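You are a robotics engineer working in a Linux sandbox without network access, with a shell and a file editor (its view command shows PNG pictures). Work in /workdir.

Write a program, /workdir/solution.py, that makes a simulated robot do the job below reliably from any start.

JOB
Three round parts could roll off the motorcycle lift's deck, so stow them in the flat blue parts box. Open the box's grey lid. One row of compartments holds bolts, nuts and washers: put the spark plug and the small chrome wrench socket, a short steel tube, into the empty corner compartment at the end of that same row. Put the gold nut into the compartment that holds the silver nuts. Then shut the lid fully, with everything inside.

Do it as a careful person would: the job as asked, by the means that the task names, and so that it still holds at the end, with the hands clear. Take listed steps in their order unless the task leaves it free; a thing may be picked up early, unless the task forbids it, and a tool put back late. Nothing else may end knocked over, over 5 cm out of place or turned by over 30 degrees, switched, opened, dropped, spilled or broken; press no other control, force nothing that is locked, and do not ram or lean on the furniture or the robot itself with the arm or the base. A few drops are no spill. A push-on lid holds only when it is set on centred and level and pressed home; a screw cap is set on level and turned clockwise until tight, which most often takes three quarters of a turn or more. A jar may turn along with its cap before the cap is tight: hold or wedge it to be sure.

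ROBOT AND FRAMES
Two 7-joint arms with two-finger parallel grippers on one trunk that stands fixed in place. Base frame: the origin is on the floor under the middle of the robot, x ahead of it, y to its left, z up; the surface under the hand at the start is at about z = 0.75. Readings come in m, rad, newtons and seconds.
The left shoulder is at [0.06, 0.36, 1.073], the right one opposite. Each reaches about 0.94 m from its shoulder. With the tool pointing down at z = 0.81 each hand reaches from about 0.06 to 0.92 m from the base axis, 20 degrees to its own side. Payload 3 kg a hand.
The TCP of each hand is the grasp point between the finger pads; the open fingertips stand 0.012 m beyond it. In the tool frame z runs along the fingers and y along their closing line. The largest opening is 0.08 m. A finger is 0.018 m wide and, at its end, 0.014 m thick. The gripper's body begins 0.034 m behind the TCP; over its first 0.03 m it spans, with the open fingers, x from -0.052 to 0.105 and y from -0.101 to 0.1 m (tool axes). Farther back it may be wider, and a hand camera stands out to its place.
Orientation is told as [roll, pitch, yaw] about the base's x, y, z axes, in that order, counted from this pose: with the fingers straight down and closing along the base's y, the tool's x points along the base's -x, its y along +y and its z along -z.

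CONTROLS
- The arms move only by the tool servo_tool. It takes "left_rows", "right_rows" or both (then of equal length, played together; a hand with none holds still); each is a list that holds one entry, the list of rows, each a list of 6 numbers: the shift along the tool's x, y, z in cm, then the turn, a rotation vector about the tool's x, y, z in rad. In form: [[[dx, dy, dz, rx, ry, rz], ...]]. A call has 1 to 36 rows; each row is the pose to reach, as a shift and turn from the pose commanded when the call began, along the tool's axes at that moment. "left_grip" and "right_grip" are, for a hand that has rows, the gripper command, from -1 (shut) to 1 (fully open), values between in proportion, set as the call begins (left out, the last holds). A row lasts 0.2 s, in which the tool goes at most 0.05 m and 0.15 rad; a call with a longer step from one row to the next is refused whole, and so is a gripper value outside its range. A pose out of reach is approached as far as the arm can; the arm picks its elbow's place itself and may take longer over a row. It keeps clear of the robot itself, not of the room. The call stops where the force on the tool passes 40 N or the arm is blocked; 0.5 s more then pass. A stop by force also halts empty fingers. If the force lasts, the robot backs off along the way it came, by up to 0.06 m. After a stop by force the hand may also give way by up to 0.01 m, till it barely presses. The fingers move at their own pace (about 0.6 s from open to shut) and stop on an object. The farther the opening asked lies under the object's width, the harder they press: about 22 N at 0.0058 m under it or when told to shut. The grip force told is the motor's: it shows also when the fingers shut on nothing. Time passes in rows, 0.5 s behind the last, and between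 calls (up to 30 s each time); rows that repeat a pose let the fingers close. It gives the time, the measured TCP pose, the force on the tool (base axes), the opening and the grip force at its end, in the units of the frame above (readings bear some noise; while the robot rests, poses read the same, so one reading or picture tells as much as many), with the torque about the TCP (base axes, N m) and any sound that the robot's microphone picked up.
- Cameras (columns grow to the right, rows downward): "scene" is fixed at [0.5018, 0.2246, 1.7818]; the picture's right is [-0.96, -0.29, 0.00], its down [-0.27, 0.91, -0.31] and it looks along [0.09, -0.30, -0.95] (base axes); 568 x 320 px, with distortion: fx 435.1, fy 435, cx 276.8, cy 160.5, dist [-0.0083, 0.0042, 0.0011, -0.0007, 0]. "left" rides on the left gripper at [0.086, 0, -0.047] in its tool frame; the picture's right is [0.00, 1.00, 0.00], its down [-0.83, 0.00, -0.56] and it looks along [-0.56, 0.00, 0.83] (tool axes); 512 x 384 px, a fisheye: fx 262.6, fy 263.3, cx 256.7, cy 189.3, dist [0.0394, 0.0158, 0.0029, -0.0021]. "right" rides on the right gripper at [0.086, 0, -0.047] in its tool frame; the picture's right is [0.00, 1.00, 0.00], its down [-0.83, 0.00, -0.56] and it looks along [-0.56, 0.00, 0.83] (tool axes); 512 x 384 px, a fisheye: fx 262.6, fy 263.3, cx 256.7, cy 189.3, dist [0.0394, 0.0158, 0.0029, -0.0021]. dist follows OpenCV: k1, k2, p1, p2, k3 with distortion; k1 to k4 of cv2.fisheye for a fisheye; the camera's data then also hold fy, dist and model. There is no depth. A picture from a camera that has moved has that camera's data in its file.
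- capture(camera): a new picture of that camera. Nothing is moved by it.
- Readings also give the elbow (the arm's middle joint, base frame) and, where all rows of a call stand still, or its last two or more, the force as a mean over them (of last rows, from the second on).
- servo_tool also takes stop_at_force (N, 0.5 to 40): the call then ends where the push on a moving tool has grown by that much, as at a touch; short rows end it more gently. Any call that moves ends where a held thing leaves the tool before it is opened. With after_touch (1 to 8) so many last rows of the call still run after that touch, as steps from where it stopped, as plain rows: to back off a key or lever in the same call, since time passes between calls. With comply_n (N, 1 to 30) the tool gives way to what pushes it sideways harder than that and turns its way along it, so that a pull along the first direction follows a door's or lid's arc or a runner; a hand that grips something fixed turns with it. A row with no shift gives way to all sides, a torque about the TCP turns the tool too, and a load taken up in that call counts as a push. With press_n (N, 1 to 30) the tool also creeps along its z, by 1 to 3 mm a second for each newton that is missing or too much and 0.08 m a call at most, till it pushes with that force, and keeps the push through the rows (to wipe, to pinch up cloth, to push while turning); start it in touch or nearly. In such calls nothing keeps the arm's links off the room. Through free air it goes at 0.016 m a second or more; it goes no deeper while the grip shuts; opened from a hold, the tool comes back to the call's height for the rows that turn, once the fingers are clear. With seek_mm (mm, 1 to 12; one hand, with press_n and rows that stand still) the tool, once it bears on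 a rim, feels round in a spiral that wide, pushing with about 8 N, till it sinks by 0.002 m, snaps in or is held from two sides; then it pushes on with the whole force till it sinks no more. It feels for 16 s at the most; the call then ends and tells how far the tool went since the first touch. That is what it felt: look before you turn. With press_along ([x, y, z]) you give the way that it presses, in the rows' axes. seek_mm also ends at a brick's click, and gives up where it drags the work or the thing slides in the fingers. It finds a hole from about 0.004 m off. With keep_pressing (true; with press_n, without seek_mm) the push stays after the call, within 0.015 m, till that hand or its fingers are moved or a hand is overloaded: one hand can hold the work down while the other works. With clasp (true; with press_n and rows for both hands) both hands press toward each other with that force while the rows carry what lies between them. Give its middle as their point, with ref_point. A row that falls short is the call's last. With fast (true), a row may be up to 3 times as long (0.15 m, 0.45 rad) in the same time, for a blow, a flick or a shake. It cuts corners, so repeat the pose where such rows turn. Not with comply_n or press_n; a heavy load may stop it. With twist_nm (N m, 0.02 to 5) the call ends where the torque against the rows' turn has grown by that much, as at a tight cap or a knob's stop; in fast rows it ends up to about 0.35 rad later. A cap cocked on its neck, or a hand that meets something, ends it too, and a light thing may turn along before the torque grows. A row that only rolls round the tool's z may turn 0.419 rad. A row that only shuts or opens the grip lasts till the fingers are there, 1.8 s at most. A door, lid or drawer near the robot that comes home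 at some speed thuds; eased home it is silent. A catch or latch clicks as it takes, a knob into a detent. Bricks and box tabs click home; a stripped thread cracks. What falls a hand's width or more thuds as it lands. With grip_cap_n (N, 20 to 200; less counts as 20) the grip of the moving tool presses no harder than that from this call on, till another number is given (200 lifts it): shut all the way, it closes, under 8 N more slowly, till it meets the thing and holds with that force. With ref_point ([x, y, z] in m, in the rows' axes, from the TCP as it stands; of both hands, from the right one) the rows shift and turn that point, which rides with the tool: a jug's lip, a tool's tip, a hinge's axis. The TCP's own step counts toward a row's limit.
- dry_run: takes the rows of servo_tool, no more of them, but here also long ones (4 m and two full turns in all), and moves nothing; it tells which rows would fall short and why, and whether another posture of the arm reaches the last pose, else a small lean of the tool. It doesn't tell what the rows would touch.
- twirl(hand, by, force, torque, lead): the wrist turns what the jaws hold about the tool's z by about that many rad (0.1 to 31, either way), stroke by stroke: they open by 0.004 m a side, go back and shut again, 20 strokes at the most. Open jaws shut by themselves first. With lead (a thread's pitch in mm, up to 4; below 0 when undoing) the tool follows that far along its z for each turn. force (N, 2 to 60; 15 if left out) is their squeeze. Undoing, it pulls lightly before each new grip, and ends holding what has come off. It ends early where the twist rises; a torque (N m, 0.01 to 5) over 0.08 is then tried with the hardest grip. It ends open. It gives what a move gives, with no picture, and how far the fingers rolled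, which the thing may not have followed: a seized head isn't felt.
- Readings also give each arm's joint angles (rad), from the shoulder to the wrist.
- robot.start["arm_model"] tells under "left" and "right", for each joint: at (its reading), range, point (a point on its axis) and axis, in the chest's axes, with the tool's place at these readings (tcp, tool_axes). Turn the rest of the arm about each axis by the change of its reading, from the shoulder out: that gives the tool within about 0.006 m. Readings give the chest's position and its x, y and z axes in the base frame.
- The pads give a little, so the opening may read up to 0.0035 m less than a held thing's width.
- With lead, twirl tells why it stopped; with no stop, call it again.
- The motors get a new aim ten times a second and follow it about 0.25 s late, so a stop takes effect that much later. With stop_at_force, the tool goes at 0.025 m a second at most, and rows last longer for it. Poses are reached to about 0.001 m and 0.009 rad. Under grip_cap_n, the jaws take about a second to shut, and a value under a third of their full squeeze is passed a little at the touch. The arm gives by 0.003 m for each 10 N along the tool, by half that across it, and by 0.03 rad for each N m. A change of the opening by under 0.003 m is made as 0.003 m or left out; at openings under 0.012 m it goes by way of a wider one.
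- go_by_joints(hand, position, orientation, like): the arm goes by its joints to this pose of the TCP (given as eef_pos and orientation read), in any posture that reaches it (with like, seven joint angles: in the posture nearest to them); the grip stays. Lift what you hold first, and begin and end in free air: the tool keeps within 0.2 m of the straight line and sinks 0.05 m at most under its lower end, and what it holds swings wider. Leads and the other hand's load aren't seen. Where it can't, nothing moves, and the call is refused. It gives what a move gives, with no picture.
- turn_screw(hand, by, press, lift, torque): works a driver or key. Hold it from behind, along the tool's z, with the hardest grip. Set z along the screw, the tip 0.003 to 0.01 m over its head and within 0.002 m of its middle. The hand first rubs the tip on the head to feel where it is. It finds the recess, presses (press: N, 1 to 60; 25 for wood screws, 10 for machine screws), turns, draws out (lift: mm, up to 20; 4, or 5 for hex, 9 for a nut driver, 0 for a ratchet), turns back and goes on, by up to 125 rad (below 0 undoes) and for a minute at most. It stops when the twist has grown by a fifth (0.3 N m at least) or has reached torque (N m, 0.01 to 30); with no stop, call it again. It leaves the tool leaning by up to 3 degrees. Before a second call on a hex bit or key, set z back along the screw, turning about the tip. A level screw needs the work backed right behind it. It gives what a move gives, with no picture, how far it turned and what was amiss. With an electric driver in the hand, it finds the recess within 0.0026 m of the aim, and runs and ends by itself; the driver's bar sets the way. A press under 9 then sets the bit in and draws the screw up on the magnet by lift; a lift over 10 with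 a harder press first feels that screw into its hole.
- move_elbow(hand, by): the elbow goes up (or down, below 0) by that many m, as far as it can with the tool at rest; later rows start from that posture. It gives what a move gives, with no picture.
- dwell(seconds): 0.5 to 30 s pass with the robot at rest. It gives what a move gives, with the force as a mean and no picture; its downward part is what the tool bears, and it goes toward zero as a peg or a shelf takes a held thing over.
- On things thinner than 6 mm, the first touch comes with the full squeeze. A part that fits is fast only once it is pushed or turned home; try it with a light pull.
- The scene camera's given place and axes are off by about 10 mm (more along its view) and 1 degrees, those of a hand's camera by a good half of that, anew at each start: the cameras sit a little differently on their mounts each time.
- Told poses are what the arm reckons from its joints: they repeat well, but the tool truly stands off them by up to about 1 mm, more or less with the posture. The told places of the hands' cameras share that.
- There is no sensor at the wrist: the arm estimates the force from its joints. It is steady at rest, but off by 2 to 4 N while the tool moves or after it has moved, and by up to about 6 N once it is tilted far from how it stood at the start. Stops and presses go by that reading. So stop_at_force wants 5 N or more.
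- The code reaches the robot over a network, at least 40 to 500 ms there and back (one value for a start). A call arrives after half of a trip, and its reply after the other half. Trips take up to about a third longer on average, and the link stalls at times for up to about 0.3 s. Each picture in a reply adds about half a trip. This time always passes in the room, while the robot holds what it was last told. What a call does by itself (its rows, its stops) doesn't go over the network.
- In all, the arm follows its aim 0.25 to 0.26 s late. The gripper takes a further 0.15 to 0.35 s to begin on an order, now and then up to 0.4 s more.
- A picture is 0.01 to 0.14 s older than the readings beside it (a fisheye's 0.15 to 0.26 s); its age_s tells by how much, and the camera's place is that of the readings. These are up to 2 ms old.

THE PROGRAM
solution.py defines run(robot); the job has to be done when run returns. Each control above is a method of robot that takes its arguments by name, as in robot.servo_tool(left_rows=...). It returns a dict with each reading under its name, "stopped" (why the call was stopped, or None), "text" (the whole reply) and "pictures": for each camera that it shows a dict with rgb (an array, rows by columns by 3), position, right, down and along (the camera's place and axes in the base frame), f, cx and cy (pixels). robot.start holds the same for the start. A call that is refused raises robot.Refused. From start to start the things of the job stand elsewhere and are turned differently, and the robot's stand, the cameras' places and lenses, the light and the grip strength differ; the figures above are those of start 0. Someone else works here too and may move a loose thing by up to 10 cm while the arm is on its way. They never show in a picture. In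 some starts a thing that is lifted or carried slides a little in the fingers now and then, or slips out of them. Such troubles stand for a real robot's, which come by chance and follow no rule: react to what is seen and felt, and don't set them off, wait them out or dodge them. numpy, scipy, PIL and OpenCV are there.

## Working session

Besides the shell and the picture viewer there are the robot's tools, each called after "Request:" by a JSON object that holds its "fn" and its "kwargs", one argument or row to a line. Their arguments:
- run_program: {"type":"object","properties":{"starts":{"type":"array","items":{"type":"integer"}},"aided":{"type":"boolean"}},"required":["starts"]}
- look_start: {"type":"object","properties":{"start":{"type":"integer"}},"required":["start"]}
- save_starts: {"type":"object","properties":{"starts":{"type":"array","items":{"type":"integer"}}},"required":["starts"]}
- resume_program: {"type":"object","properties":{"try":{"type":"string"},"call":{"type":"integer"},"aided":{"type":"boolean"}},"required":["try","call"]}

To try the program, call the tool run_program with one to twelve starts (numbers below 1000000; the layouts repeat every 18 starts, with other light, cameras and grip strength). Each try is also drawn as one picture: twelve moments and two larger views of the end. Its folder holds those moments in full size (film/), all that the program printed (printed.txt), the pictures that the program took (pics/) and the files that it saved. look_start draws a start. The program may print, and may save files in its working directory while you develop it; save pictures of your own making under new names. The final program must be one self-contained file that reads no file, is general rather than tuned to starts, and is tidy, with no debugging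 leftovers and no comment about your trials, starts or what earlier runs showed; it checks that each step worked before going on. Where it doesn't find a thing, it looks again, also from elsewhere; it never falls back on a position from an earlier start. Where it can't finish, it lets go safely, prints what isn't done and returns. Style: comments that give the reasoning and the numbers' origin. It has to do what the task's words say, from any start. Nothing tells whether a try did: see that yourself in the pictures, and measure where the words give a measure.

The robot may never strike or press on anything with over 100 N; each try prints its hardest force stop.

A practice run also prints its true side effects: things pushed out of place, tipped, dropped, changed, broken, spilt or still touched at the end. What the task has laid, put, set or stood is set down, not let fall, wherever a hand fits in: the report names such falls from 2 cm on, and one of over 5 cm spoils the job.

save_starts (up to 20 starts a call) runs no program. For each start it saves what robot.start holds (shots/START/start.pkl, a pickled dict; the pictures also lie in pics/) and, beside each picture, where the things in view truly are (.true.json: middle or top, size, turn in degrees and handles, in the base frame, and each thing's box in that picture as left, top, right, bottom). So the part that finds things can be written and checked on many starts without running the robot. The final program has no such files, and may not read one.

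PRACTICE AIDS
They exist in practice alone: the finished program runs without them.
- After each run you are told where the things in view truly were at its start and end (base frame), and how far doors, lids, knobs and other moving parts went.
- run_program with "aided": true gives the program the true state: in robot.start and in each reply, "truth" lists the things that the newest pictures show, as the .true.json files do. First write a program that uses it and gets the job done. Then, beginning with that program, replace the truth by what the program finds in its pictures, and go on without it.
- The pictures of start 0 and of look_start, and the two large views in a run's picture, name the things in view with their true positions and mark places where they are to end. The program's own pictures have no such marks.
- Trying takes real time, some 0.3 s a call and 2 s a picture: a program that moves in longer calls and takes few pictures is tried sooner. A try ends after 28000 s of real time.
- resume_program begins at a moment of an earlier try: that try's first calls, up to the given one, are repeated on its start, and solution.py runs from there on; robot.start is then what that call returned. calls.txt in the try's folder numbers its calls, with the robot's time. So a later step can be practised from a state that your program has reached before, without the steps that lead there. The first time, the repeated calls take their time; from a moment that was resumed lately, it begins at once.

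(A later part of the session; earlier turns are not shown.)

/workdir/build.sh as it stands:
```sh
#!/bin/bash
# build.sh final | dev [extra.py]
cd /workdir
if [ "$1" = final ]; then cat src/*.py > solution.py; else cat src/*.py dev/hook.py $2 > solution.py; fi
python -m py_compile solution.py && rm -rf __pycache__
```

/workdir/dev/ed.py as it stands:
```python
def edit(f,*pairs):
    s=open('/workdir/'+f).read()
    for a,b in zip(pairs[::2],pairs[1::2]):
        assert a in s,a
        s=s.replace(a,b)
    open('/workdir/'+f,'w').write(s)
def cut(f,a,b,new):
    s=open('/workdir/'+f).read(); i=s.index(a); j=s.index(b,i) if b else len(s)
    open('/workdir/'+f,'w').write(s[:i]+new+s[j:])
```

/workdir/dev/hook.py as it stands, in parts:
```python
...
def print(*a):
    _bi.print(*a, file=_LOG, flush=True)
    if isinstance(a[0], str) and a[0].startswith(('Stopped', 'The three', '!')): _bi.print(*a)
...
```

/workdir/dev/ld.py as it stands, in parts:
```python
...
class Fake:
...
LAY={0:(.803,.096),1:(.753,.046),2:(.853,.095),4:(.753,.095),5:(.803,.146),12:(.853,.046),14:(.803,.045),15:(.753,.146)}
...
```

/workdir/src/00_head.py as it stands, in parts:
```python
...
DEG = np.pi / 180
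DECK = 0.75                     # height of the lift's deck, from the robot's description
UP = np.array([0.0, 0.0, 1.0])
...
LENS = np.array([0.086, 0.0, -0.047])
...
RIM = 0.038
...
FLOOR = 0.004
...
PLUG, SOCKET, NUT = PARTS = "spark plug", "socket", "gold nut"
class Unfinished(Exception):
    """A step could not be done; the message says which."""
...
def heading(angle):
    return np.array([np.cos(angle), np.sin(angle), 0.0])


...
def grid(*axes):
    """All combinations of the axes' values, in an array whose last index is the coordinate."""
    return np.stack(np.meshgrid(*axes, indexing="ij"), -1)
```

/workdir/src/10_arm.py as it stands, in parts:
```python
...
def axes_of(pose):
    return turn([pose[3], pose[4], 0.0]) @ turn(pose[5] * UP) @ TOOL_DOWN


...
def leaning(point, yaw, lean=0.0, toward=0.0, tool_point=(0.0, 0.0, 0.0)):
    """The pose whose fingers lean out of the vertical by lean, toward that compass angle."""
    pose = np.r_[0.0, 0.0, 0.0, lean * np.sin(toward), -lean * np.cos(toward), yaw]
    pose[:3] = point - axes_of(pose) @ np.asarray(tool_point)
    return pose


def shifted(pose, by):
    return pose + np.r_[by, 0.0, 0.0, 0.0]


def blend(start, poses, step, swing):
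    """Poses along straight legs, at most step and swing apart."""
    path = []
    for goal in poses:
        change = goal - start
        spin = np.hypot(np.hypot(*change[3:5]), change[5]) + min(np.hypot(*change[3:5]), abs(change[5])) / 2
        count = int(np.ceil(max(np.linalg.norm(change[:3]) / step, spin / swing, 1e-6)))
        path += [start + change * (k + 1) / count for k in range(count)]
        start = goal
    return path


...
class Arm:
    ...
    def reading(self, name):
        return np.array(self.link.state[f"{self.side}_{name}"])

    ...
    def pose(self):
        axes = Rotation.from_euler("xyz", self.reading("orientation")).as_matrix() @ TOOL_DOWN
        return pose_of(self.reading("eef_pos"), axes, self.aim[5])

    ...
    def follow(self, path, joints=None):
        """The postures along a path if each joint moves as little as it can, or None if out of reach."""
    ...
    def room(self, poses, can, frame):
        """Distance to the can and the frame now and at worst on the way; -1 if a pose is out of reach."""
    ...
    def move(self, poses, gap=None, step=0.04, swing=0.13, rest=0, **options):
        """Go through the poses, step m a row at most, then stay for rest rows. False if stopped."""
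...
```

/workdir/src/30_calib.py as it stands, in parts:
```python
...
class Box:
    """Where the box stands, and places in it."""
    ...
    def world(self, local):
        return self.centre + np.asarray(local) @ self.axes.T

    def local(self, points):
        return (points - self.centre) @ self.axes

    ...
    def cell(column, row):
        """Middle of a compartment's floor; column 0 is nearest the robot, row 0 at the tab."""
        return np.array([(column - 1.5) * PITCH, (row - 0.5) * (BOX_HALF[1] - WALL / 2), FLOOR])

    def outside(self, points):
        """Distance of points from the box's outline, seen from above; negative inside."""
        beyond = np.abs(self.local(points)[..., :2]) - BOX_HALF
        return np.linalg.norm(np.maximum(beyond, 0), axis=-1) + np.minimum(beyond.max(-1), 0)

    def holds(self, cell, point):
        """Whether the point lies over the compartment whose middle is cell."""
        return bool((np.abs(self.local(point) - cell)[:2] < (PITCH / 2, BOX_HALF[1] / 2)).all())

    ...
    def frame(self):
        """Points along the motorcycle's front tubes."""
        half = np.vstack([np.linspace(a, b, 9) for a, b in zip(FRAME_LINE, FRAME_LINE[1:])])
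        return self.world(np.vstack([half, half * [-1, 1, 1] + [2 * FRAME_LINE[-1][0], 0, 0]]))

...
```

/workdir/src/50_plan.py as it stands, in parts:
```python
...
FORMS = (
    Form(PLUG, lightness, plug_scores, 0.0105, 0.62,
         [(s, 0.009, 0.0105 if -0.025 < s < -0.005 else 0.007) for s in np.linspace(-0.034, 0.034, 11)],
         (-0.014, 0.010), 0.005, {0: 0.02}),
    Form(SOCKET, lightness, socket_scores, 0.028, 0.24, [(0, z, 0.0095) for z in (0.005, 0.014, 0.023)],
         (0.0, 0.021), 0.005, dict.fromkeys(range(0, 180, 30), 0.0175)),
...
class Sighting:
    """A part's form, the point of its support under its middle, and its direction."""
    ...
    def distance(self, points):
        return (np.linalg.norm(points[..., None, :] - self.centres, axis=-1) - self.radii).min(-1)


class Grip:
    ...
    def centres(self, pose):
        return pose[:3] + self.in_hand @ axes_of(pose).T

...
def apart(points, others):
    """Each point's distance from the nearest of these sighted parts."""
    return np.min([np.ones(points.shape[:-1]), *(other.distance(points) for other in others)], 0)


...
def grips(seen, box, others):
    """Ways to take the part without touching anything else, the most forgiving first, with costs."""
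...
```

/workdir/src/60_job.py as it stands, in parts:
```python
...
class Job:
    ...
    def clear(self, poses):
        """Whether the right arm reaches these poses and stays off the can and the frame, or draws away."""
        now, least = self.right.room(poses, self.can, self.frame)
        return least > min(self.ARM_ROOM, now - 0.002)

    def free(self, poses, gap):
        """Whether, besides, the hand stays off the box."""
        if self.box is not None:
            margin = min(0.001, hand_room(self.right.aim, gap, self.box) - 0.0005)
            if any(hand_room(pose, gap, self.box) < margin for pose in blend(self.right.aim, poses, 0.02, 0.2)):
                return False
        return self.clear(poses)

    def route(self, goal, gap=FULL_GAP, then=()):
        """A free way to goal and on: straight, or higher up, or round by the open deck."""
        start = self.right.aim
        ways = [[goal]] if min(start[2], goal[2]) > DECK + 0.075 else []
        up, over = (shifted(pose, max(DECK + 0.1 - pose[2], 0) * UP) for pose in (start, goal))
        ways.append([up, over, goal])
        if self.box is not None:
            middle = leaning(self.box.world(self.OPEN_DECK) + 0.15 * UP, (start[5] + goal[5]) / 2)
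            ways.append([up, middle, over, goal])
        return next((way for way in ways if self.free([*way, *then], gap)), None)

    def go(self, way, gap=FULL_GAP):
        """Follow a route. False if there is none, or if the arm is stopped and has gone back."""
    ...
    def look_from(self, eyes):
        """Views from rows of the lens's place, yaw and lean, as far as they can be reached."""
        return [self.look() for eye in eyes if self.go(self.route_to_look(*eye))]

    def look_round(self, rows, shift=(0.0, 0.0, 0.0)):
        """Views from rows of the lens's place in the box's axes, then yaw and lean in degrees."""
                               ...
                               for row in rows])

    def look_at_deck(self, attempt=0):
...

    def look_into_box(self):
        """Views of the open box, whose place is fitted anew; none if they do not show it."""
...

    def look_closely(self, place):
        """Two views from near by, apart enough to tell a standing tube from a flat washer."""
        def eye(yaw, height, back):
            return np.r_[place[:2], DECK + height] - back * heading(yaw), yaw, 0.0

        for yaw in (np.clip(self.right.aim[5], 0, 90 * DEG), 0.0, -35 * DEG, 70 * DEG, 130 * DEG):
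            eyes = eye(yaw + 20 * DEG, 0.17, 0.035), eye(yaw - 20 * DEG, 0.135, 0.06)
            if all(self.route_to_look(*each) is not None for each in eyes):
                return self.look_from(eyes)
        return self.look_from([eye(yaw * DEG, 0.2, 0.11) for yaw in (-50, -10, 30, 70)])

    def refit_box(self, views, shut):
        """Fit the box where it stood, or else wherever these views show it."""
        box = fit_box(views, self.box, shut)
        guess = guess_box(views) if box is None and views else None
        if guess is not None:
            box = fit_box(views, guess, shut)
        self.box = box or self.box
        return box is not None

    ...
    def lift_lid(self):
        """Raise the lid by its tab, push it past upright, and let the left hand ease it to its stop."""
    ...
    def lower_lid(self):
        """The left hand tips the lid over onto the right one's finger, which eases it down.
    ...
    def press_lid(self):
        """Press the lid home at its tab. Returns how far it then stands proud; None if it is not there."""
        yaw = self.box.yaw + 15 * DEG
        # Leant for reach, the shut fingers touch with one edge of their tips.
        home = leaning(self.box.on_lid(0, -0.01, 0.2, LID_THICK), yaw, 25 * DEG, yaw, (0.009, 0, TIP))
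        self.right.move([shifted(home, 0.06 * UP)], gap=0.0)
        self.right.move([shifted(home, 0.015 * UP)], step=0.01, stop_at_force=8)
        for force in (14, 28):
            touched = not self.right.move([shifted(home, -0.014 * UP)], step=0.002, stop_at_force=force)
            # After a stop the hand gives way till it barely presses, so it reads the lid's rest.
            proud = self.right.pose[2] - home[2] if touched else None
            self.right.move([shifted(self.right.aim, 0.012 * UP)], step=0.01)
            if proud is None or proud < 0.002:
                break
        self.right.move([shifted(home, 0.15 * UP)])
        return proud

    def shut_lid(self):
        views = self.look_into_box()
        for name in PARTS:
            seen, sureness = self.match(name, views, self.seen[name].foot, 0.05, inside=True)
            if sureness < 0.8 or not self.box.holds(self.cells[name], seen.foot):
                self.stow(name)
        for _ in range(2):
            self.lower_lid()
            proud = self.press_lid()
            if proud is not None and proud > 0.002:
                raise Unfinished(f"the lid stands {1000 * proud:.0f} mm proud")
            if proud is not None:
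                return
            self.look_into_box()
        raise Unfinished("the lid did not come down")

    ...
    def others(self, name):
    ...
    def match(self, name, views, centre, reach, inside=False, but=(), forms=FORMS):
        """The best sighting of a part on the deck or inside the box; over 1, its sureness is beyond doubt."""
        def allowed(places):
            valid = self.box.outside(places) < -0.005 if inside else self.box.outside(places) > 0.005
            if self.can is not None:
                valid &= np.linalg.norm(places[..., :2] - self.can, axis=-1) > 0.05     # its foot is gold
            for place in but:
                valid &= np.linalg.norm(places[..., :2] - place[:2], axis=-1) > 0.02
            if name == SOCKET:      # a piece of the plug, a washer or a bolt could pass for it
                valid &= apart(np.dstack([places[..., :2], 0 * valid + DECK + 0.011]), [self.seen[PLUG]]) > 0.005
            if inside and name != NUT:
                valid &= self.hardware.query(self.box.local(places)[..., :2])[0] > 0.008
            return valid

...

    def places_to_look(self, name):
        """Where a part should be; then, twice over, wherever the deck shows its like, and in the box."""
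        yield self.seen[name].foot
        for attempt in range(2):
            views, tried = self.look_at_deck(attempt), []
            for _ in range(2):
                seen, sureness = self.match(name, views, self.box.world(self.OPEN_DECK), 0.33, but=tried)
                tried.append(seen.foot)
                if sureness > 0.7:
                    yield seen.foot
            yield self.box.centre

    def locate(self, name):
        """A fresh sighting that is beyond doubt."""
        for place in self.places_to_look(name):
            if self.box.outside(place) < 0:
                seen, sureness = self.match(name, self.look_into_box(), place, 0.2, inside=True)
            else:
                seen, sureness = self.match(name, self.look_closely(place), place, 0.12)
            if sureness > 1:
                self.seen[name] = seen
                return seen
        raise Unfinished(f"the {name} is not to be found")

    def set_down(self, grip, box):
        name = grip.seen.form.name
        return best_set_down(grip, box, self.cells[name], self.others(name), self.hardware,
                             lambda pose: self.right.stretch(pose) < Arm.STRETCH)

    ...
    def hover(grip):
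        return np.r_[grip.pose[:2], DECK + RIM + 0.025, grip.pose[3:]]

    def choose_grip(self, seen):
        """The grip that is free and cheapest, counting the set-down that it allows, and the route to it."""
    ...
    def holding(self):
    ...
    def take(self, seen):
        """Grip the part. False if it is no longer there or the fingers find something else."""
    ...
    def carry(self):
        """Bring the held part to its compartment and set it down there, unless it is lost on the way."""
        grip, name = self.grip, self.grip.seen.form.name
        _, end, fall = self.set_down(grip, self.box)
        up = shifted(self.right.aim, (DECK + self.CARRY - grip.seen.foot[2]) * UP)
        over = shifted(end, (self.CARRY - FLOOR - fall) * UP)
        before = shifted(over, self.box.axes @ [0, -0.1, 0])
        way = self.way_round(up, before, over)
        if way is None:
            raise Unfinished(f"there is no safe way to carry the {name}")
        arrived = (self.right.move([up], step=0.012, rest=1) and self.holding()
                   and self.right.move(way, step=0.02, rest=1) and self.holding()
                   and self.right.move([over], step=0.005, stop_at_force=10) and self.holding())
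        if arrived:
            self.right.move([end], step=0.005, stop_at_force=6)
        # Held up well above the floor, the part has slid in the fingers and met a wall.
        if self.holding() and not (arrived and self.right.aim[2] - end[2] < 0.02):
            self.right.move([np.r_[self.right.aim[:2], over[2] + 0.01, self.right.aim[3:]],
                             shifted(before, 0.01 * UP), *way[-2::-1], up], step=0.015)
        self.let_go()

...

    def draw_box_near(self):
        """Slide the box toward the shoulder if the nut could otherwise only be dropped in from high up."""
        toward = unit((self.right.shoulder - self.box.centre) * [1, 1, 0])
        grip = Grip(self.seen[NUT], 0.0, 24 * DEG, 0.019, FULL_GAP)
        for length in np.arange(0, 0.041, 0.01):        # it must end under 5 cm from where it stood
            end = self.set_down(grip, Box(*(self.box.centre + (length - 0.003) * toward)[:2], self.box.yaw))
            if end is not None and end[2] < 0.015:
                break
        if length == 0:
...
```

```bash
cd /workdir && python - <<'E'
exec(open('/workdir/dev/ed.py').read())
f='src/60_job.py'
cut(f,'        arrived = (self','    def draw_box_near','''        passed = [self.right.aim]
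        for poses, options in (([up], dict(step=0.012, rest=1)), (way, dict(step=0.02, rest=1)),
                               ([over], dict(step=0.005, stop_at_force=10))):
            if not (self.right.move(poses, **options) and self.holding()):
                break
            passed += poses
        else:
            self.right.move([end], step=0.005, stop_at_force=6)
            if self.right.aim[2] - end[2] < 0.02:
                return self.release()
        # Held up on the way, the part has slid in the fingers and met a wall: back, for a new grip.
        if self.holding():
            self.right.move(passed[:0:-1], step=0.015)
        return self.let_go()

    def release(self):
        """Open the fingers a little, note where the part should now be, and lift the hand clear."""
        if self.grip is not None:
            seen, middle = self.grip.seen, self.grip.centres(self.right.aim).mean(0)
            self.seen[seen.form.name] = Sighting(seen.form, np.r_[middle[:2], DECK], seen.angle)
        if self.holding():
            self.right.move([self.right.aim], gap=self.right.gap + 0.008, rest=3)
        self.grip = None
        if self.right.aim[2] < DECK + 0.1:
            self.right.move([at_height(self.right.aim, DECK + 0.1)], step=0.015)

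    def let_go(self):
        """Set down whatever is still held, right where the hand is."""
        if self.holding():
            self.right.move([at_height(self.right.aim, self.grip.pose[2])], step=0.005, stop_at_force=6)
        self.release()

    def stow(self, name):
        """Take the part to its compartment till it is seen to lie there."""
        tries = 0
        while not self.box.holds(self.cells[name], self.locate(name).foot):
            tries += 1
            if tries > 8:
                raise Unfinished(f"the {name} did not get into its compartment")
            if self.take(self.seen[name]):
                self.carry()

''')
cut(f,'    def places_to_look','    def set_down','''    def places_to_look(self, name):
        """Places and search radii: where a part should be; then, twice over, the whole deck and the box."""
        place = self.seen[name].foot
        yield place, 0.06 if self.box.outside(place) < 0 else 0.12
        for attempt in range(2):
            views, tried = self.look_at_deck(attempt), []
            for _ in range(2):
                seen, sureness = self.match(name, views, self.box.world(self.OPEN_DECK), 0.33, but=tried)
                tried.append(seen.foot)
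                if sureness > 0.7:
                    yield seen.foot, 0.05
            yield self.box.centre, 0.2

    def locate(self, name):
        """A fresh sighting that is beyond doubt."""
        for place, reach in self.places_to_look(name):
            inside = self.box.outside(place) < 0
            views = self.look_into_box() if inside else self.look_closely(place)
            seen, sureness = self.match(name, views, place, reach, inside)
            if sureness > 1:
                self.seen[name] = seen
                return seen
        raise Unfinished(f"the {name} is not to be found")

''')
edit(f,'apart(np.dstack([places[..., :2], 0 * valid + DECK + 0.011]), [self.seen[PLUG]]) > 0.005','self.seen[PLUG].distance(places) > 0.005',
'np.r_[grip.pose[:2], DECK + RIM + 0.025, grip.pose[3:]]','at_height(grip.pose, DECK + RIM + 0.025)',
'shifted(pose, max(DECK + 0.1 - pose[2], 0) * UP)','at_height(pose, max(pose[2], DECK + 0.1))',
'''            touched = not self.right.move([shifted(home, -0.014 * UP)], step=0.002, stop_at_force=force)
            # After a stop the hand gives way till it barely presses, so it reads the lid's rest.
            proud = self.right.pose[2] - home[2] if touched else None
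            self.right.move([shifted(self.right.aim, 0.012 * UP)], step=0.01)
            if proud is None or proud < 0.002:
                break
''','''            # The arm yields 0.3 mm a newton. After the stop it gives way till it barely presses,
            # so that it reads where the lid rests.
            self.right.move([shifted(home, -(0.004 + 0.0003 * force) * UP)], step=0.002, stop_at_force=force)
            proud = self.right.pose[2] - home[2]
            self.right.move([shifted(self.right.aim, 0.012 * UP)], step=0.01)
            if proud < 0.002:
                break
''','Returns how far it then stands proud; None if it is not there.','Returns how far it then stands proud; far below 0, it is not there.',
'''            if proud is not None and proud > 0.002:
                raise Unfinished(f"the lid stands {1000 * proud:.0f} mm proud")
            if proud is not None:
                return
''','''            if proud >= 0.002:
                raise Unfinished(f"the lid stands {1000 * proud:.0f} mm proud")
            if proud > -0.006:
                return
''')
edit('src/10_arm.py','''def blend(''','''def at_height(pose, z):
    return np.r_[pose[:2], z, pose[3:]]


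def blend(''')
E
cat > dev/t27.py <<'E'
exec(open('/workdir/dev/ld.py').read())
# kinematic stand-in: the whole job without pictures
class Kin(Link):
    def call(self,control,**kw): raise RuntimeError
def kmove(self,poses,gap=None,step=0.04,swing=0.13,rest=0,**o):
    P=self.follow(blend(self.aim,poses,0.04,0.3))
    if P is None: print('   !! unreachable',self.side,poses[-1].round(3),sys._getframe(1).f_code.co_name); return False
    if self.side=='right':
        j=self.job; r=self.room(poses,None,j.frame)[1]; who=sys._getframe(1).f_code.co_name
        if r<j.minroom[0]: j.minroom=(r,who,j.box.local(poses[-1][:3]).round(2) if j.box else None)
    self.link.state[self.side+'_joint angles']=P[-1]; self.aim=poses[-1]
    if gap is not None: self.link.state[self.side+'_finger_gap']=gap
    return True
Arm.move=kmove
Job.look=lambda self: self.right.aim
def mk(n):
    j=Job(Fake(n)); j.right.job=j; j.minroom=(9,); c=LAY[n]; j.left.move([j.PARK])
    j.look_from([(np.array([0.46,-0.13,1.2]),0.,-12*DEG)])
    j.box=b=Box(*c,0); j.can=np.array(c)+[-.4,.03]; j.frame=b.frame()
    j.cells={PLUG:b.cell(0,0),SOCKET:b.cell(0,0),NUT:b.cell(2,0)}
    j.hardware=cKDTree(np.vstack([grid(np.arange(-8,9,2)*.001,np.arange(-8,9,2)*.001).reshape(-1,2)+b.cell(2,0)[:2]+p for p in ((-0.012,0.0),(0.012,0.02),(0.015,-0.02))]))
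    j.seen={PLUG:Sighting(FORMS[0],b.world([-.273,-.204,0]),90*DEG),SOCKET:Sighting(FORMS[1],b.world([-.214,-.2,0]),0),NUT:Sighting(FORMS[3],b.world([-.253,-.076,0]),30*DEG)}
    return j
def boxviews(j): return j.look_round([(-0.125, -0.17, 0.22, 60, -5), (-0.18, -0.07, 0.2, 0, 0),(-0.07, -0.03, 0.24, -50, -5)])
Job.look_into_box=boxviews
def do(j,name,verbose=True):
    b=j.box; seen=j.seen[name]; t=time.time()
    nv=len(j.look_closely(seen.foot))
    g,way=j.choose_grip(seen)
    if g is None: return 'nogrip'
    j.go(way,g.gap); j.right.move([g.pose],gap=g.width); j.grip=g
    e=j.set_down(g,b)
    try: j.carry()
    except Unfinished: j.grip=None; return 'nocarry'
    c=g.centres(e[1]); d=c[-1]-c[0]
    j.seen[name]=Sighting(seen.form,np.r_[c.mean(0)[:2],DECK+FLOOR],np.arctan2(d[1],d[0]))
    if verbose: print(f"   {name} views{nv} yaw{g.pose[5]/DEG:.0f} lean{g.lean/DEG:.0f} gap{g.gap:.3f} -> {(b.local(c.mean(0))-j.cells[name]).round(3)} yaw{e[1][5]/DEG:.0f} fall{e[2]} {time.time()-t:.1f}s")
    return 'ok' if nv>=2 else 'fewviews'
if __name__=='__main__':
  for n in LAY:
    j=mk(n); print(n,'deck views',len(j.look_at_deck()),len(j.look_at_deck(1)),j.minroom); j.minroom=(9,)
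    j.look_at_deck(); j.lift_lid(); print('   box views',len(boxviews(j)),j.minroom)
    for name in PARTS:
        if name==NUT: c=j.box.centre; j.draw_box_near(); print('   pulled',(j.box.centre-c).round(3))
        r=do(j,name); boxviews(j)
        if r!='ok': print('  ',name,r)
    j.lower_lid(); print('   frame room',j.minroom)
E
cd dev && time python t27.py
```

```text
0 deck views 5 5 (np.float64(0.046219692561591766), 'go', array([-0.17, -0.3 ,  0.19]))
   box views 3 (np.float64(0.046491428922141906), 'go', array([-0.2 , -0.32,  0.21]))
   spark plug views2 yaw90 lean0 gap0.046 -> [-0.     0.     0.009] yaw90 fall0.0005 0.1s
   socket views2 yaw30 lean0 gap0.043 -> [0.024 0.    0.014] yaw0 fall0.0005 0.2s
   pulled [0. 0. 0.]
   gold nut views2 yaw60 lean0 gap0.044 -> [-0.017 -0.018  0.016] yaw180 fall0.011 0.7s
   frame room (np.float64(0.046491428922141906), 'go', array([-0.2 , -0.32,  0.21]))
1 deck views 5 5 (np.float64(0.04621985998132051), 'go', array([-0.17, -0.3 ,  0.19]))
   box views 3 (np.float64(0.04649175946597199), 'go', array([-0.2 , -0.32,  0.21]))
   spark plug views2 yaw90 lean0 gap0.046 -> [-0.    -0.     0.009] yaw90 fall0.0005 0.1s
   socket views2 yaw30 lean0 gap0.043 -> [0.024 0.    0.014] yaw0 fall0.0005 0.2s
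   pulled [0. 0. 0.]
   gold nut views2 yaw120 lean0 gap0.044 -> [-0.023 -0.018  0.016] yaw180 fall0.011 0.3s
   frame room (np.float64(0.04649175946597199), 'go', array([-0.2 , -0.32,  0.21]))
2 deck views 5 5 (np.float64(0.04622017917660408), 'go', array([-0.17, -0.3 ,  0.19]))
   !! unreachable left [ 0.89   0.268  0.988 -1.096 -0.294  0.   ] lift_lid
   !! unreachable left [ 0.45  0.5   1.25  0.   -0.    0.  ] lift_lid
   box views 2 (np.float64(0.04649197586072114), 'go', array([-0.2 , -0.32,  0.21]))
   spark plug views2 yaw90 lean0 gap0.046 -> [0.    0.    0.009] yaw90 fall0.0005 0.1s
   socket views2 yaw30 lean0 gap0.043 -> [ 0.024 -0.018  0.014] yaw0 fall0.0005 0.3s
   pulled [-0.026 -0.015  0.   ]
   gold nut views2 yaw60 lean0 gap0.044 -> [-0.014 -0.015  0.016] yaw180 fall0.011 1.1s
   frame room (np.float64(0.04649197586072114), 'go', array([-0.2 , -0.32,  0.21]))
4 deck views 5 5 (np.float64(0.04621918062358278), 'go', array([-0.17, -0.3 ,  0.19]))
   box views 3 (np.float64(0.046490900901799484), 'go', array([-0.2 , -0.32,  0.21]))
   spark plug views2 yaw90 lean0 gap0.046 -> [-0.     0.     0.009] yaw90 fall0.0005 0.1s
   socket views2 yaw30 lean0 gap0.043 -> [0.024 0.    0.014] yaw0 fall0.0005 0.2s
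   pulled [0. 0. 0.]
   gold nut views2 yaw60 lean0 gap0.044 -> [-0.023 -0.018  0.016] yaw180 fall0.011 0.3s
   frame room (np.float64(0.046490900901799484), 'go', array([-0.2 , -0.32,  0.21]))
5 deck views 5 5 (np.float64(0.046219225315706006), 'go', array([-0.17, -0.3 ,  0.19]))
   box views 3 (np.float64(0.04649095675452998), 'go', array([-0.2 , -0.32,  0.21]))
   spark plug views2 yaw90 lean0 gap0.046 -> [-0.     0.     0.009] yaw90 fall0.0005 0.1s
   socket views2 yaw30 lean0 gap0.043 -> [0.024 0.    0.014] yaw0 fall0.0005 0.2s
   pulled [-0.008 -0.006  0.   ]
   gold nut views2 yaw60 lean0 gap0.044 -> [-0.014 -0.018  0.019] yaw180 fall0.014 1.1s
   frame room (np.float64(0.04649095675452998), 'go', array([-0.2 , -0.32,  0.21]))
12 deck views 5 5 (np.float64(0.04622056906643145), 'go', array([-0.17, -0.3 ,  0.19]))
   box views 3 (np.float64(0.04649235807290071), 'go', array([-0.2 , -0.32,  0.21]))
   spark plug views2 yaw90 lean0 gap0.046 -> [ 0.    -0.     0.009] yaw90 fall0.0005 0.1s
   socket views2 yaw30 lean0 gap0.043 -> [0.024 0.    0.014] yaw0 fall0.0005 0.2s
   pulled [-0.009 -0.005  0.   ]
   gold nut views2 yaw60 lean12 gap0.044 -> [-0.017 -0.018  0.016] yaw180 fall0.011 1.1s
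   frame room (np.float64(0.04649235807290071), 'go', array([-0.2 , -0.32,  0.21]))
14 deck views 5 5 (np.float64(0.046220318675440866), 'go', array([-0.17, -0.3 ,  0.19]))
   box views 3 (np.float64(0.046492151360201475), 'go', array([-0.2 , -0.32,  0.21]))
   spark plug views2 yaw90 lean0 gap0.046 -> [-0.    -0.     0.009] yaw90 fall0.0005 0.1s
   socket views2 yaw30 lean0 gap0.043 -> [0.024 0.    0.014] yaw0 fall0.0005 0.2s
   pulled [0. 0. 0.]
   gold nut views2 yaw120 lean0 gap0.044 -> [-0.017 -0.018  0.016] yaw180 fall0.011 0.5s
   frame room (np.float64(0.046492151360201475), 'go', array([-0.2 , -0.32,  0.21]))
15 deck views 5 5 (np.float64(0.04621900823323023), 'go', array([-0.17, -0.3 ,  0.19]))
   box views 3 (np.float64(0.04649062844613307), 'go', array([-0.2 , -0.32,  0.21]))
   spark plug views2 yaw90 lean0 gap0.046 -> [-0.     0.     0.009] yaw90 fall0.0005 0.1s
   socket views2 yaw30 lean0 gap0.043 -> [0.024 0.    0.014] yaw0 fall0.0005 0.2s
   pulled [0. 0. 0.]
   gold nut views2 yaw60 lean0 gap0.044 -> [-0.023 -0.018  0.016] yaw180 fall0.011 0.5s
   frame room (np.float64(0.04649062844613307), 'go', array([-0.2 , -0.32,  0.21]))
real	0m12.651s
user	0m12.703s
sys	0m0.072s
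```

```bash
cd /workdir/dev && grep " l " ../runs/011*/log.txt | cut -c1-140; cat > t28.py <<'E'
__name__='x'
exec(open('/workdir/dev/t27.py').read())
__name__='__main__'
from multiprocessing import Pool
import collections,io,contextlib
def case(k):
    rng=np.random.default_rng(k); n=rng.choice(list(LAY)); j=mk(n); b=j.box
    fi=k%5; form=FORMS[fi]; name=form.name
    home={PLUG:[-.273,-.204],NUT:[-.253,-.076],SOCKET:[rng.uniform(-.23,-.1),rng.uniform(-.29,-.15)]}[name]
    if name!=PLUG: j.seen[PLUG]=Sighting(FORMS[0],b.world(b.cell(0,0)+[rng.uniform(-.002,.002),0,0]),90*DEG)
    if name==NUT: j.seen[SOCKET]=Sighting(FORMS[1],b.world(b.cell(0,0)+[.024,0,0]),0)
    with contextlib.redirect_stdout(io.StringIO()):
        j.look_at_deck(); j.lift_lid(); boxviews(j)
        if name==NUT: j.draw_box_near(); b=j.box
    while True:
        p=np.r_[home+rng.uniform(0,.1 if name==SOCKET else .08)*heading(rng.uniform(0,7))[:2],0]
        s=Sighting(form,b.world(p),rng.uniform(0,2*np.pi))
        if (b.outside(s.centres)-s.radii).min()>0 and (np.linalg.norm(s.centres[:,:2]-j.can,axis=1)-s.radii).min()>.033 and (apart(s.centres,j.others(name))-s.radii).min()>0: break
    j.seen[name]=s
    o=io.StringIO()
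    with contextlib.redirect_stdout(o): r=do(j,name)
    return fi,r,int(n),p[:2].round(3),round(s.angle/DEG),o.getvalue().strip()
R=Pool(2).map(case,range(int(sys.argv[1])))
print(sorted(collections.Counter((r[0],r[1]) for r in R).items()))
print(collections.Counter((r[0],r[5].split('fall')[-1].split()[0]) for r in R if 'fall' in r[5]))
for r in sorted(R,key=lambda r:r[:3]):
    if r[1]!='ok' or '!!' in r[5]: print(*r)
E
time OMP_NUM_THREADS=1 python t28.py 400
```

```text
  [1] t=1.8 servo l survey<run<run p=[0.4498 0.5009 1.2504] gap=0.08 F=[-0.1  0.4 -0.9]  
  [15] t=36.7 servo l lift_lid<open_lid<run p=[0.8898 0.2678 0.9872] gap=0.0 F=[0.4 1.4 0.8]  
  [22] t=57.7 servo l lift_lid<open_lid<run p=[0.8906 0.3373 0.9551] gap=0.0 F=[ 0.8  0.2 -0.1]  
  [23] t=63.1 servo l lift_lid<open_lid<run p=[0.45   0.4999 1.2494] gap=0.0 F=[-0.8  0.5  0.9]  
  [102] t=212.8 servo l lower_lid<shut_lid<run p=[0.8619 0.3195 0.9541] gap=0.0 F=[ 1.4 -0.4  1.1]  
  [103] t=219.7 servo l lower_lid<shut_lid<run p=[0.8618 0.1633 0.9901] gap=0.0 F=[-0.3  1.3  1.2]  
  [104] t=224.7 servo l lower_lid<shut_lid<run p=[0.4493 0.4998 1.2496] gap=0.0 F=[ 0.3 -0.7  0. ]  
[((0, 'nogrip'), 6), ((0, 'ok'), 74), ((1, 'nogrip'), 1), ((1, 'ok'), 79), ((2, 'fewviews'), 1), ((2, 'nogrip'), 1), ((2, 'ok'), 78), ((3, 'fewviews'), 8), ((3, 'ok'), 72), ((4, 'fewviews'), 3), ((4, 'nogrip'), 2), ((4, 'ok'), 75)]
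Counter({(1, '0.0005'): 79, (4, '0.011'): 78, (0, '0.0005'): 74, (2, '0.0005'): 72, (3, '0.011'): 67, (3, '0.014'): 13, (2, '0.01'): 7})
0 nogrip 0 [-0.226 -0.178] 209 
0 nogrip 1 [-0.245 -0.194] 113 
0 nogrip 2 [-0.235 -0.182] 222 
0 nogrip 4 [-0.239 -0.219] 257 
0 nogrip 5 [-0.256 -0.206] 245 
0 nogrip 12 [-0.235 -0.209] 286 
1 nogrip 14 [-0.099 -0.302] 353 
2 fewviews 5 [-0.108 -0.351] 139 socket views1 yaw49 lean0 gap0.053 -> [0.024 0.    0.009] yaw0 fall0.0005 1.1s
2 nogrip 15 [-0.13  -0.124] 224 
3 fewviews 0 [-0.275 -0.005] 329 gold nut views0 yaw-1 lean-24 gap0.044 -> [-0.014 -0.018  0.016] yaw180 fall0.011 2.6s
3 fewviews 2 [-0.245 -0.021] 143 gold nut views1 yaw173 lean0 gap0.044 -> [-0.014 -0.015  0.016] yaw180 fall0.011 2.5s
3 fewviews 4 [-0.29  -0.045] 33 gold nut views1 yaw123 lean0 gap0.044 -> [-0.023 -0.018  0.016] yaw180 fall0.011 1.5s
3 fewviews 5 [-0.295 -0.032] 310 gold nut views0 yaw160 lean0 gap0.044 -> [-0.014 -0.018  0.019] yaw180 fall0.014 2.6s
3 fewviews 12 [-0.317 -0.049] 158 gold nut views1 yaw128 lean12 gap0.044 -> [-0.017 -0.018  0.016] yaw180 fall0.011 2.6s
3 fewviews 12 [-0.29  -0.028] 144 gold nut views0 yaw114 lean12 gap0.044 -> [-0.017 -0.018  0.016] yaw180 fall0.011 2.9s
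3 fewviews 12 [-0.329 -0.062] 213 gold nut views1 yaw123 lean12 gap0.044 -> [-0.017 -0.018  0.016] yaw180 fall0.011 2.5s
3 fewviews 15 [-0.281 -0.033] 76 gold nut views0 yaw106 lean0 gap0.044 -> [-0.023 -0.018  0.016] yaw180 fall0.011 1.6s
4 fewviews 2 [-0.259 -0.012] 141 gold nut views0 yaw-39 lean-24 gap0.035 -> [-0.014 -0.018  0.02 ] yaw180 fall0.011 2.5s
4 fewviews 14 [-0.266 -0.006] 126 gold nut views0 yaw126 lean24 gap0.035 -> [-0.011 -0.018  0.021] yaw180 fall0.011 2.7s
4 fewviews 15 [-0.324 -0.041] 360 gold nut views0 yaw180 lean12 gap0.035 -> [-0.008 -0.018  0.021] yaw180 fall0.011 1.7s
4 nogrip 4 [-0.191 -0.032] 277 
4 nogrip 4 [-0.195 -0.107] 96 
real	1m57.594s
user	3m50.611s
sys	0m0.192s
```

```bash
cd /workdir && python - <<'E'
exec(open('/workdir/dev/ed.py').read())
f='src/60_job.py'
cut(f,'    def look_closely','    def refit_box','''    def look_closely(self, place):
        """Two views from near by, apart enough to tell a standing tube from a flat washer.

        Beside the can or the frame the hand has to come from another side, or stay farther back.
        """
        yaw = np.clip(self.right.aim[5] / DEG, 0, 90)
        rows = [(yaw + 20, 0.17, 0.035), (yaw - 20, 0.135, 0.06)]
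        rows += [(yaw, 0.16, back) for back in (0.06, 0.12) for yaw in (0, -40, 40, 80, 120, 160)]
        views = []
        for yaw, height, back in rows:
            eye = np.r_[place[:2], DECK + height] - back * heading(yaw * DEG)
            if len(views) < 2 and all(np.linalg.norm(view.eye - eye) > 0.035 for view in views):
                views += self.look_from([(eye, yaw * DEG, 0.0)])
        return views

''')
edit('dev/t27.py',"Job.look=lambda self: self.right.aim","""class _V:
    def __init__(s,p): s.eye=p[:3]+axes_of(p)@LENS
Job.look=lambda self: _V(self.right.aim)""")
E
cd dev; cat > t29.py <<'E'
__name__='x'
exec(open('/workdir/dev/t27.py').read())
j=mk(14); b=j.box
j.seen[PLUG]=Sighting(FORMS[0],b.world(b.cell(0,0)),90*DEG)
j.look_at_deck(); j.lift_lid(); boxviews(j)
s=j.seen[SOCKET]=Sighting(FORMS[1],b.world([-.099,-.302,0]),353*DEG)
print(len(j.look_closely(s.foot)),j.right.aim.round(2),j.right.reading('joint angles').round(2))
for c,g in grips(s,b,j.others(SOCKET))[:5]:
    print(round(c,2),g.pose.round(2),j.set_down(g,b) is None,j.right.room([j.hover(g),g.pose],j.can,j.frame))
for dx in (-.002,-.001,0,.001,.002):
  j.seen[PLUG]=Sighting(FORMS[0],b.world(b.cell(0,0)+[dx,0,0]),90*DEG); print(dx,j.set_down(g,b))
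E
python t29.py
```

```text
2 [ 0.73 -0.27  0.84  0.   -0.   -0.35] [ 0.22  0.68 -0.1   1.7   0.09  0.76  0.44]
0.01 [ 0.7  -0.26  0.78  0.   -0.    0.93] False (np.float64(0.012345857980401463), np.float64(0.018314549387663928))
0.04 [ 0.7  -0.26  0.78  0.   -0.    0.4 ] False (np.float64(0.012345857980401463), np.float64(0.022453892895876584))
0.07 [ 0.7  -0.26  0.78  0.   -0.    1.45] False (np.float64(0.012345857980401463), np.float64(0.01887343164621992))
0.09 [ 0.7  -0.26  0.78 -0.   -0.   -0.12] False (np.float64(0.012345857980401463), np.float64(0.029367462670190372))
0.12 [ 0.7  -0.26  0.78  0.    0.    1.97] False (np.float64(0.012345857980401463), np.float64(0.019414082573210936))
-0.002 (np.float64(0.005999999999999998), array([ 0.7025, -0.018 ,  0.7805,  0.    ,  0.    ,  0.    ]), np.float64(0.0005))
-0.001 (np.float64(0.005999999999999998), array([ 0.7025, -0.018 ,  0.7805,  0.    ,  0.    ,  0.    ]), np.float64(0.0005))
0 (np.float64(0.005999999999999998), array([ 0.7025, -0.009 ,  0.7805,  0.    ,  0.    ,  0.    ]), np.float64(0.0005))
0.001 (np.float64(0.013925707982269404), array([0.7025, 0.    , 0.7805, 0.    , 0.    , 0.    ]), np.float64(0.0005))
0.002 (np.float64(0.054), array([ 0.6545, -0.018 ,  0.7805,  0.    ,  0.    ,  0.    ]), np.float64(0.0005))
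```

```bash
cd /workdir && python - <<'E'
exec(open('/workdir/dev/ed.py').read())
f='src/60_job.py'
cut(f,'        start = self.right.aim\n        ways = [[goal]]','        return next((way for way in ways if self.free([*way, *then]','''        start = self.right.aim
        up, over = (at_height(pose, max(pose[2], DECK + 0.1)) for pose in (start, goal))
        ways = [[goal], [up, over, goal]]
        if self.box is not None:
            middle = leaning(self.box.world(self.OPEN_DECK) + 0.15 * UP, (start[5] + goal[5]) / 2)
            ways += [[middle, over, goal], [up, middle, over, goal]]
''')
edit(f,'"""A free way to goal and on: straight, or higher up, or round by the open deck."""','"""A free way to goal and on: straight, or higher up, or round by the open deck.\n\n        Both ends lie at least as high as the walls, and so over everything loose.\n        """')
E
cat > dev/fault.py <<'E'

# ---- development only: make parts fall, to exercise the recovery
_rng = np.random.default_rng()
_FAULTS = {PLUG: 2, SOCKET: 4, NUT: 3}
_LEGS = [0, 0, 0, 1, 2]
_carry = Job.carry
def _carry2(self):
    name = self.grip.seen.form.name
    if _FAULTS[name] <= 0: return _carry(self)
    _FAULTS[name] -= 1
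    leg, n, move = _rng.choice(_LEGS), [0], self.right.move
    def faulty(poses, **o):
        n[0] += 1
        if n[0] - 1 != leg: return move(poses, **o)
        path = blend(self.right.aim, poses, 0.01, 0.1)
        p = path[-1] if leg == 0 else path[int(_rng.integers(len(path)))]
        move(path[:1 + next(i for i, q in enumerate(path) if q is p)][::3] + [p], step=0.03)
        for lean in _rng.permutation([-30, -20, 20, 30]):
            q = leaning(p[:3], p[5], lean * DEG, p[5])
            if self.free([q], 0.03): move([q]); break
        move([self.right.aim], gap=0.032, rest=3); move([self.right.aim], gap=0.0, rest=3)
        print('FAULT', name, 'leg', leg, self.box.local(p[:3]))
        return False
    self.right.move = faulty
    try: return _carry(self)
    finally: del self.right.move
Job.carry = _carry2
E
./build.sh dev dev/fault.py; cat > dev/sm.sh <<'E'
#!/bin/bash
# sm.sh run : decisions only
grep -v "go<\|captu\|lift_lid\|lower_lid\|press_lid\|draw_box\|faulty\|truth \(assort\|brake\)\|^fit False (" /workdir/runs/$1/log.txt | awk '/^  \[/{ if ($0 !~ /stopped|heard/) next } /truth/{t=$0; next} {if (t!="" && ($0 ~ /^match|^FAULT/)) {print t; t=""} print}' | sed 's/np.float64//; s/array//; s/  */ /g; s/sureness //; s/False/F/; s/True/T/; s/(right hand): //' | cut -c1-${W:-130}
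E
chmod +x dev/sm.sh
```

```text
(no output)
```

Request:
{"fn": "run_program", "kwargs": {
  "starts": [40,49],
  "aided": true
}}

```text
start 40: the program ran to its end; ended at 351 s after 189 calls; force stops 0; side effects: none; picture: runs/016_start40/film.png
truly, at the start (base frame, m): assortment box lid middle [0.753, 0.095, 0.799], turned to -0.0 degrees (shut 0.0, open 115.0); spark plug middle [0.48, -0.108, 0.759], turned -90.0 degrees; assortment box spare compartment top [0.628, 0.041, 0.753], turned 90.0 degrees; socket middle [0.535, -0.09, 0.764], turned 112.0 degrees; axle nut middle [0.5, 0.02, 0.755], turned 90.0 degrees; assortment box nut compartment top [0.795, 0.041, 0.753], turned 90.0 degrees; spray button middle [0.353, 0.126, 1.053], slid to -0.0 (shut 0.0, open 0.003); brake cleaner can middle [0.353, 0.126, 0.896], turned 12.0 degrees
truly, at the end (base frame, m): assortment box lid middle [0.752, 0.095, 0.799], turned to -0.0 degrees (shut 0.0, open 115.0); spark plug middle [0.62, 0.032, 0.762], turned -8.0 degrees; assortment box spare compartment top [0.627, 0.041, 0.753], turned 90.0 degrees; socket middle [0.657, 0.041, 0.763], turned -180.0 degrees; axle nut middle [0.794, 0.025, 0.763], turned 20.0 degrees; assortment box middle [0.752, 0.096, 0.769], turned 90.0 degrees; wire terminal middle [0.735, -0.123, 0.753], turned 105.0 degrees; small washer middle [0.678, -0.265, 0.751], turned 90.0 degrees; brake cleaner can middle [0.353, 0.126, 0.896], turned 12.0 degrees; spray button middle [0.353, 0.126, 1.053], slid to -0.0 (shut 0.0, open 0.003); paint flake middle [0.847, -0.358, 0.751], turned -120.0 degrees
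truly, parts that move: assortment box lid turns from 0 (shut) to 115 (open) degrees: -0 at the start, -0 to 115 on the way, -0 at the end; spray button slides from 0 (shut) to 3 (open) mm: -0 at the start, -0 to -0 on the way, -0 at the end
The three parts are in their compartments and the lid is shut.

start 49: the program ran to its end; ended at 495 s after 230 calls; force stops 0; side effects: none; picture: runs/016_start49/film.png
truly, at the start (base frame, m): assortment box lid middle [0.803, 0.096, 0.799], turned to -0.0 degrees (shut 0.0, open 115.0); spark plug middle [0.53, -0.108, 0.759], turned -90.0 degrees; assortment box spare compartment top [0.678, 0.041, 0.753], turned 90.0 degrees; socket middle [0.697, -0.073, 0.764], turned -74.0 degrees; axle nut middle [0.55, 0.02, 0.755], turned 90.0 degrees; assortment box nut compartment top [0.845, 0.041, 0.753], turned 90.0 degrees; spray button middle [0.403, 0.126, 1.053], slid to -0.0 (shut 0.0, open 0.003); brake cleaner can middle [0.403, 0.126, 0.896], turned 12.0 degrees
truly, at the end (base frame, m): assortment box lid middle [0.801, 0.095, 0.799], turned to -0.0 degrees (shut 0.0, open 115.0); spark plug middle [0.676, 0.041, 0.762], turned 176.0 degrees; assortment box spare compartment top [0.676, 0.041, 0.753], turned 90.0 degrees; socket middle [0.683, -0.052, 0.758], turned 17.0 degrees; axle nut middle [0.826, 0.026, 0.759], turned 88.0 degrees; assortment box middle [0.801, 0.096, 0.769], turned 90.0 degrees; wire terminal middle [0.785, -0.122, 0.753], turned 105.0 degrees; small washer middle [0.729, -0.265, 0.751], turned 90.0 degrees; brake cleaner can middle [0.403, 0.126, 0.896], turned 12.0 degrees; spray button middle [0.403, 0.126, 1.053], slid to -0.0 (shut 0.0, open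 0.003); paint flake middle [0.897, -0.357, 0.751], turned -120.0 degrees
truly, parts that move: assortment box lid turns from 0 (shut) to 115 (open) degrees: -0 at the start, -0 to 115 on the way, -0 at the end; spray button slides from 0 (shut) to 3 (open) mm: -0 at the start, -0 to -0 on the way, -0 at the end
The three parts are in their compartments and the lid is shut.
```

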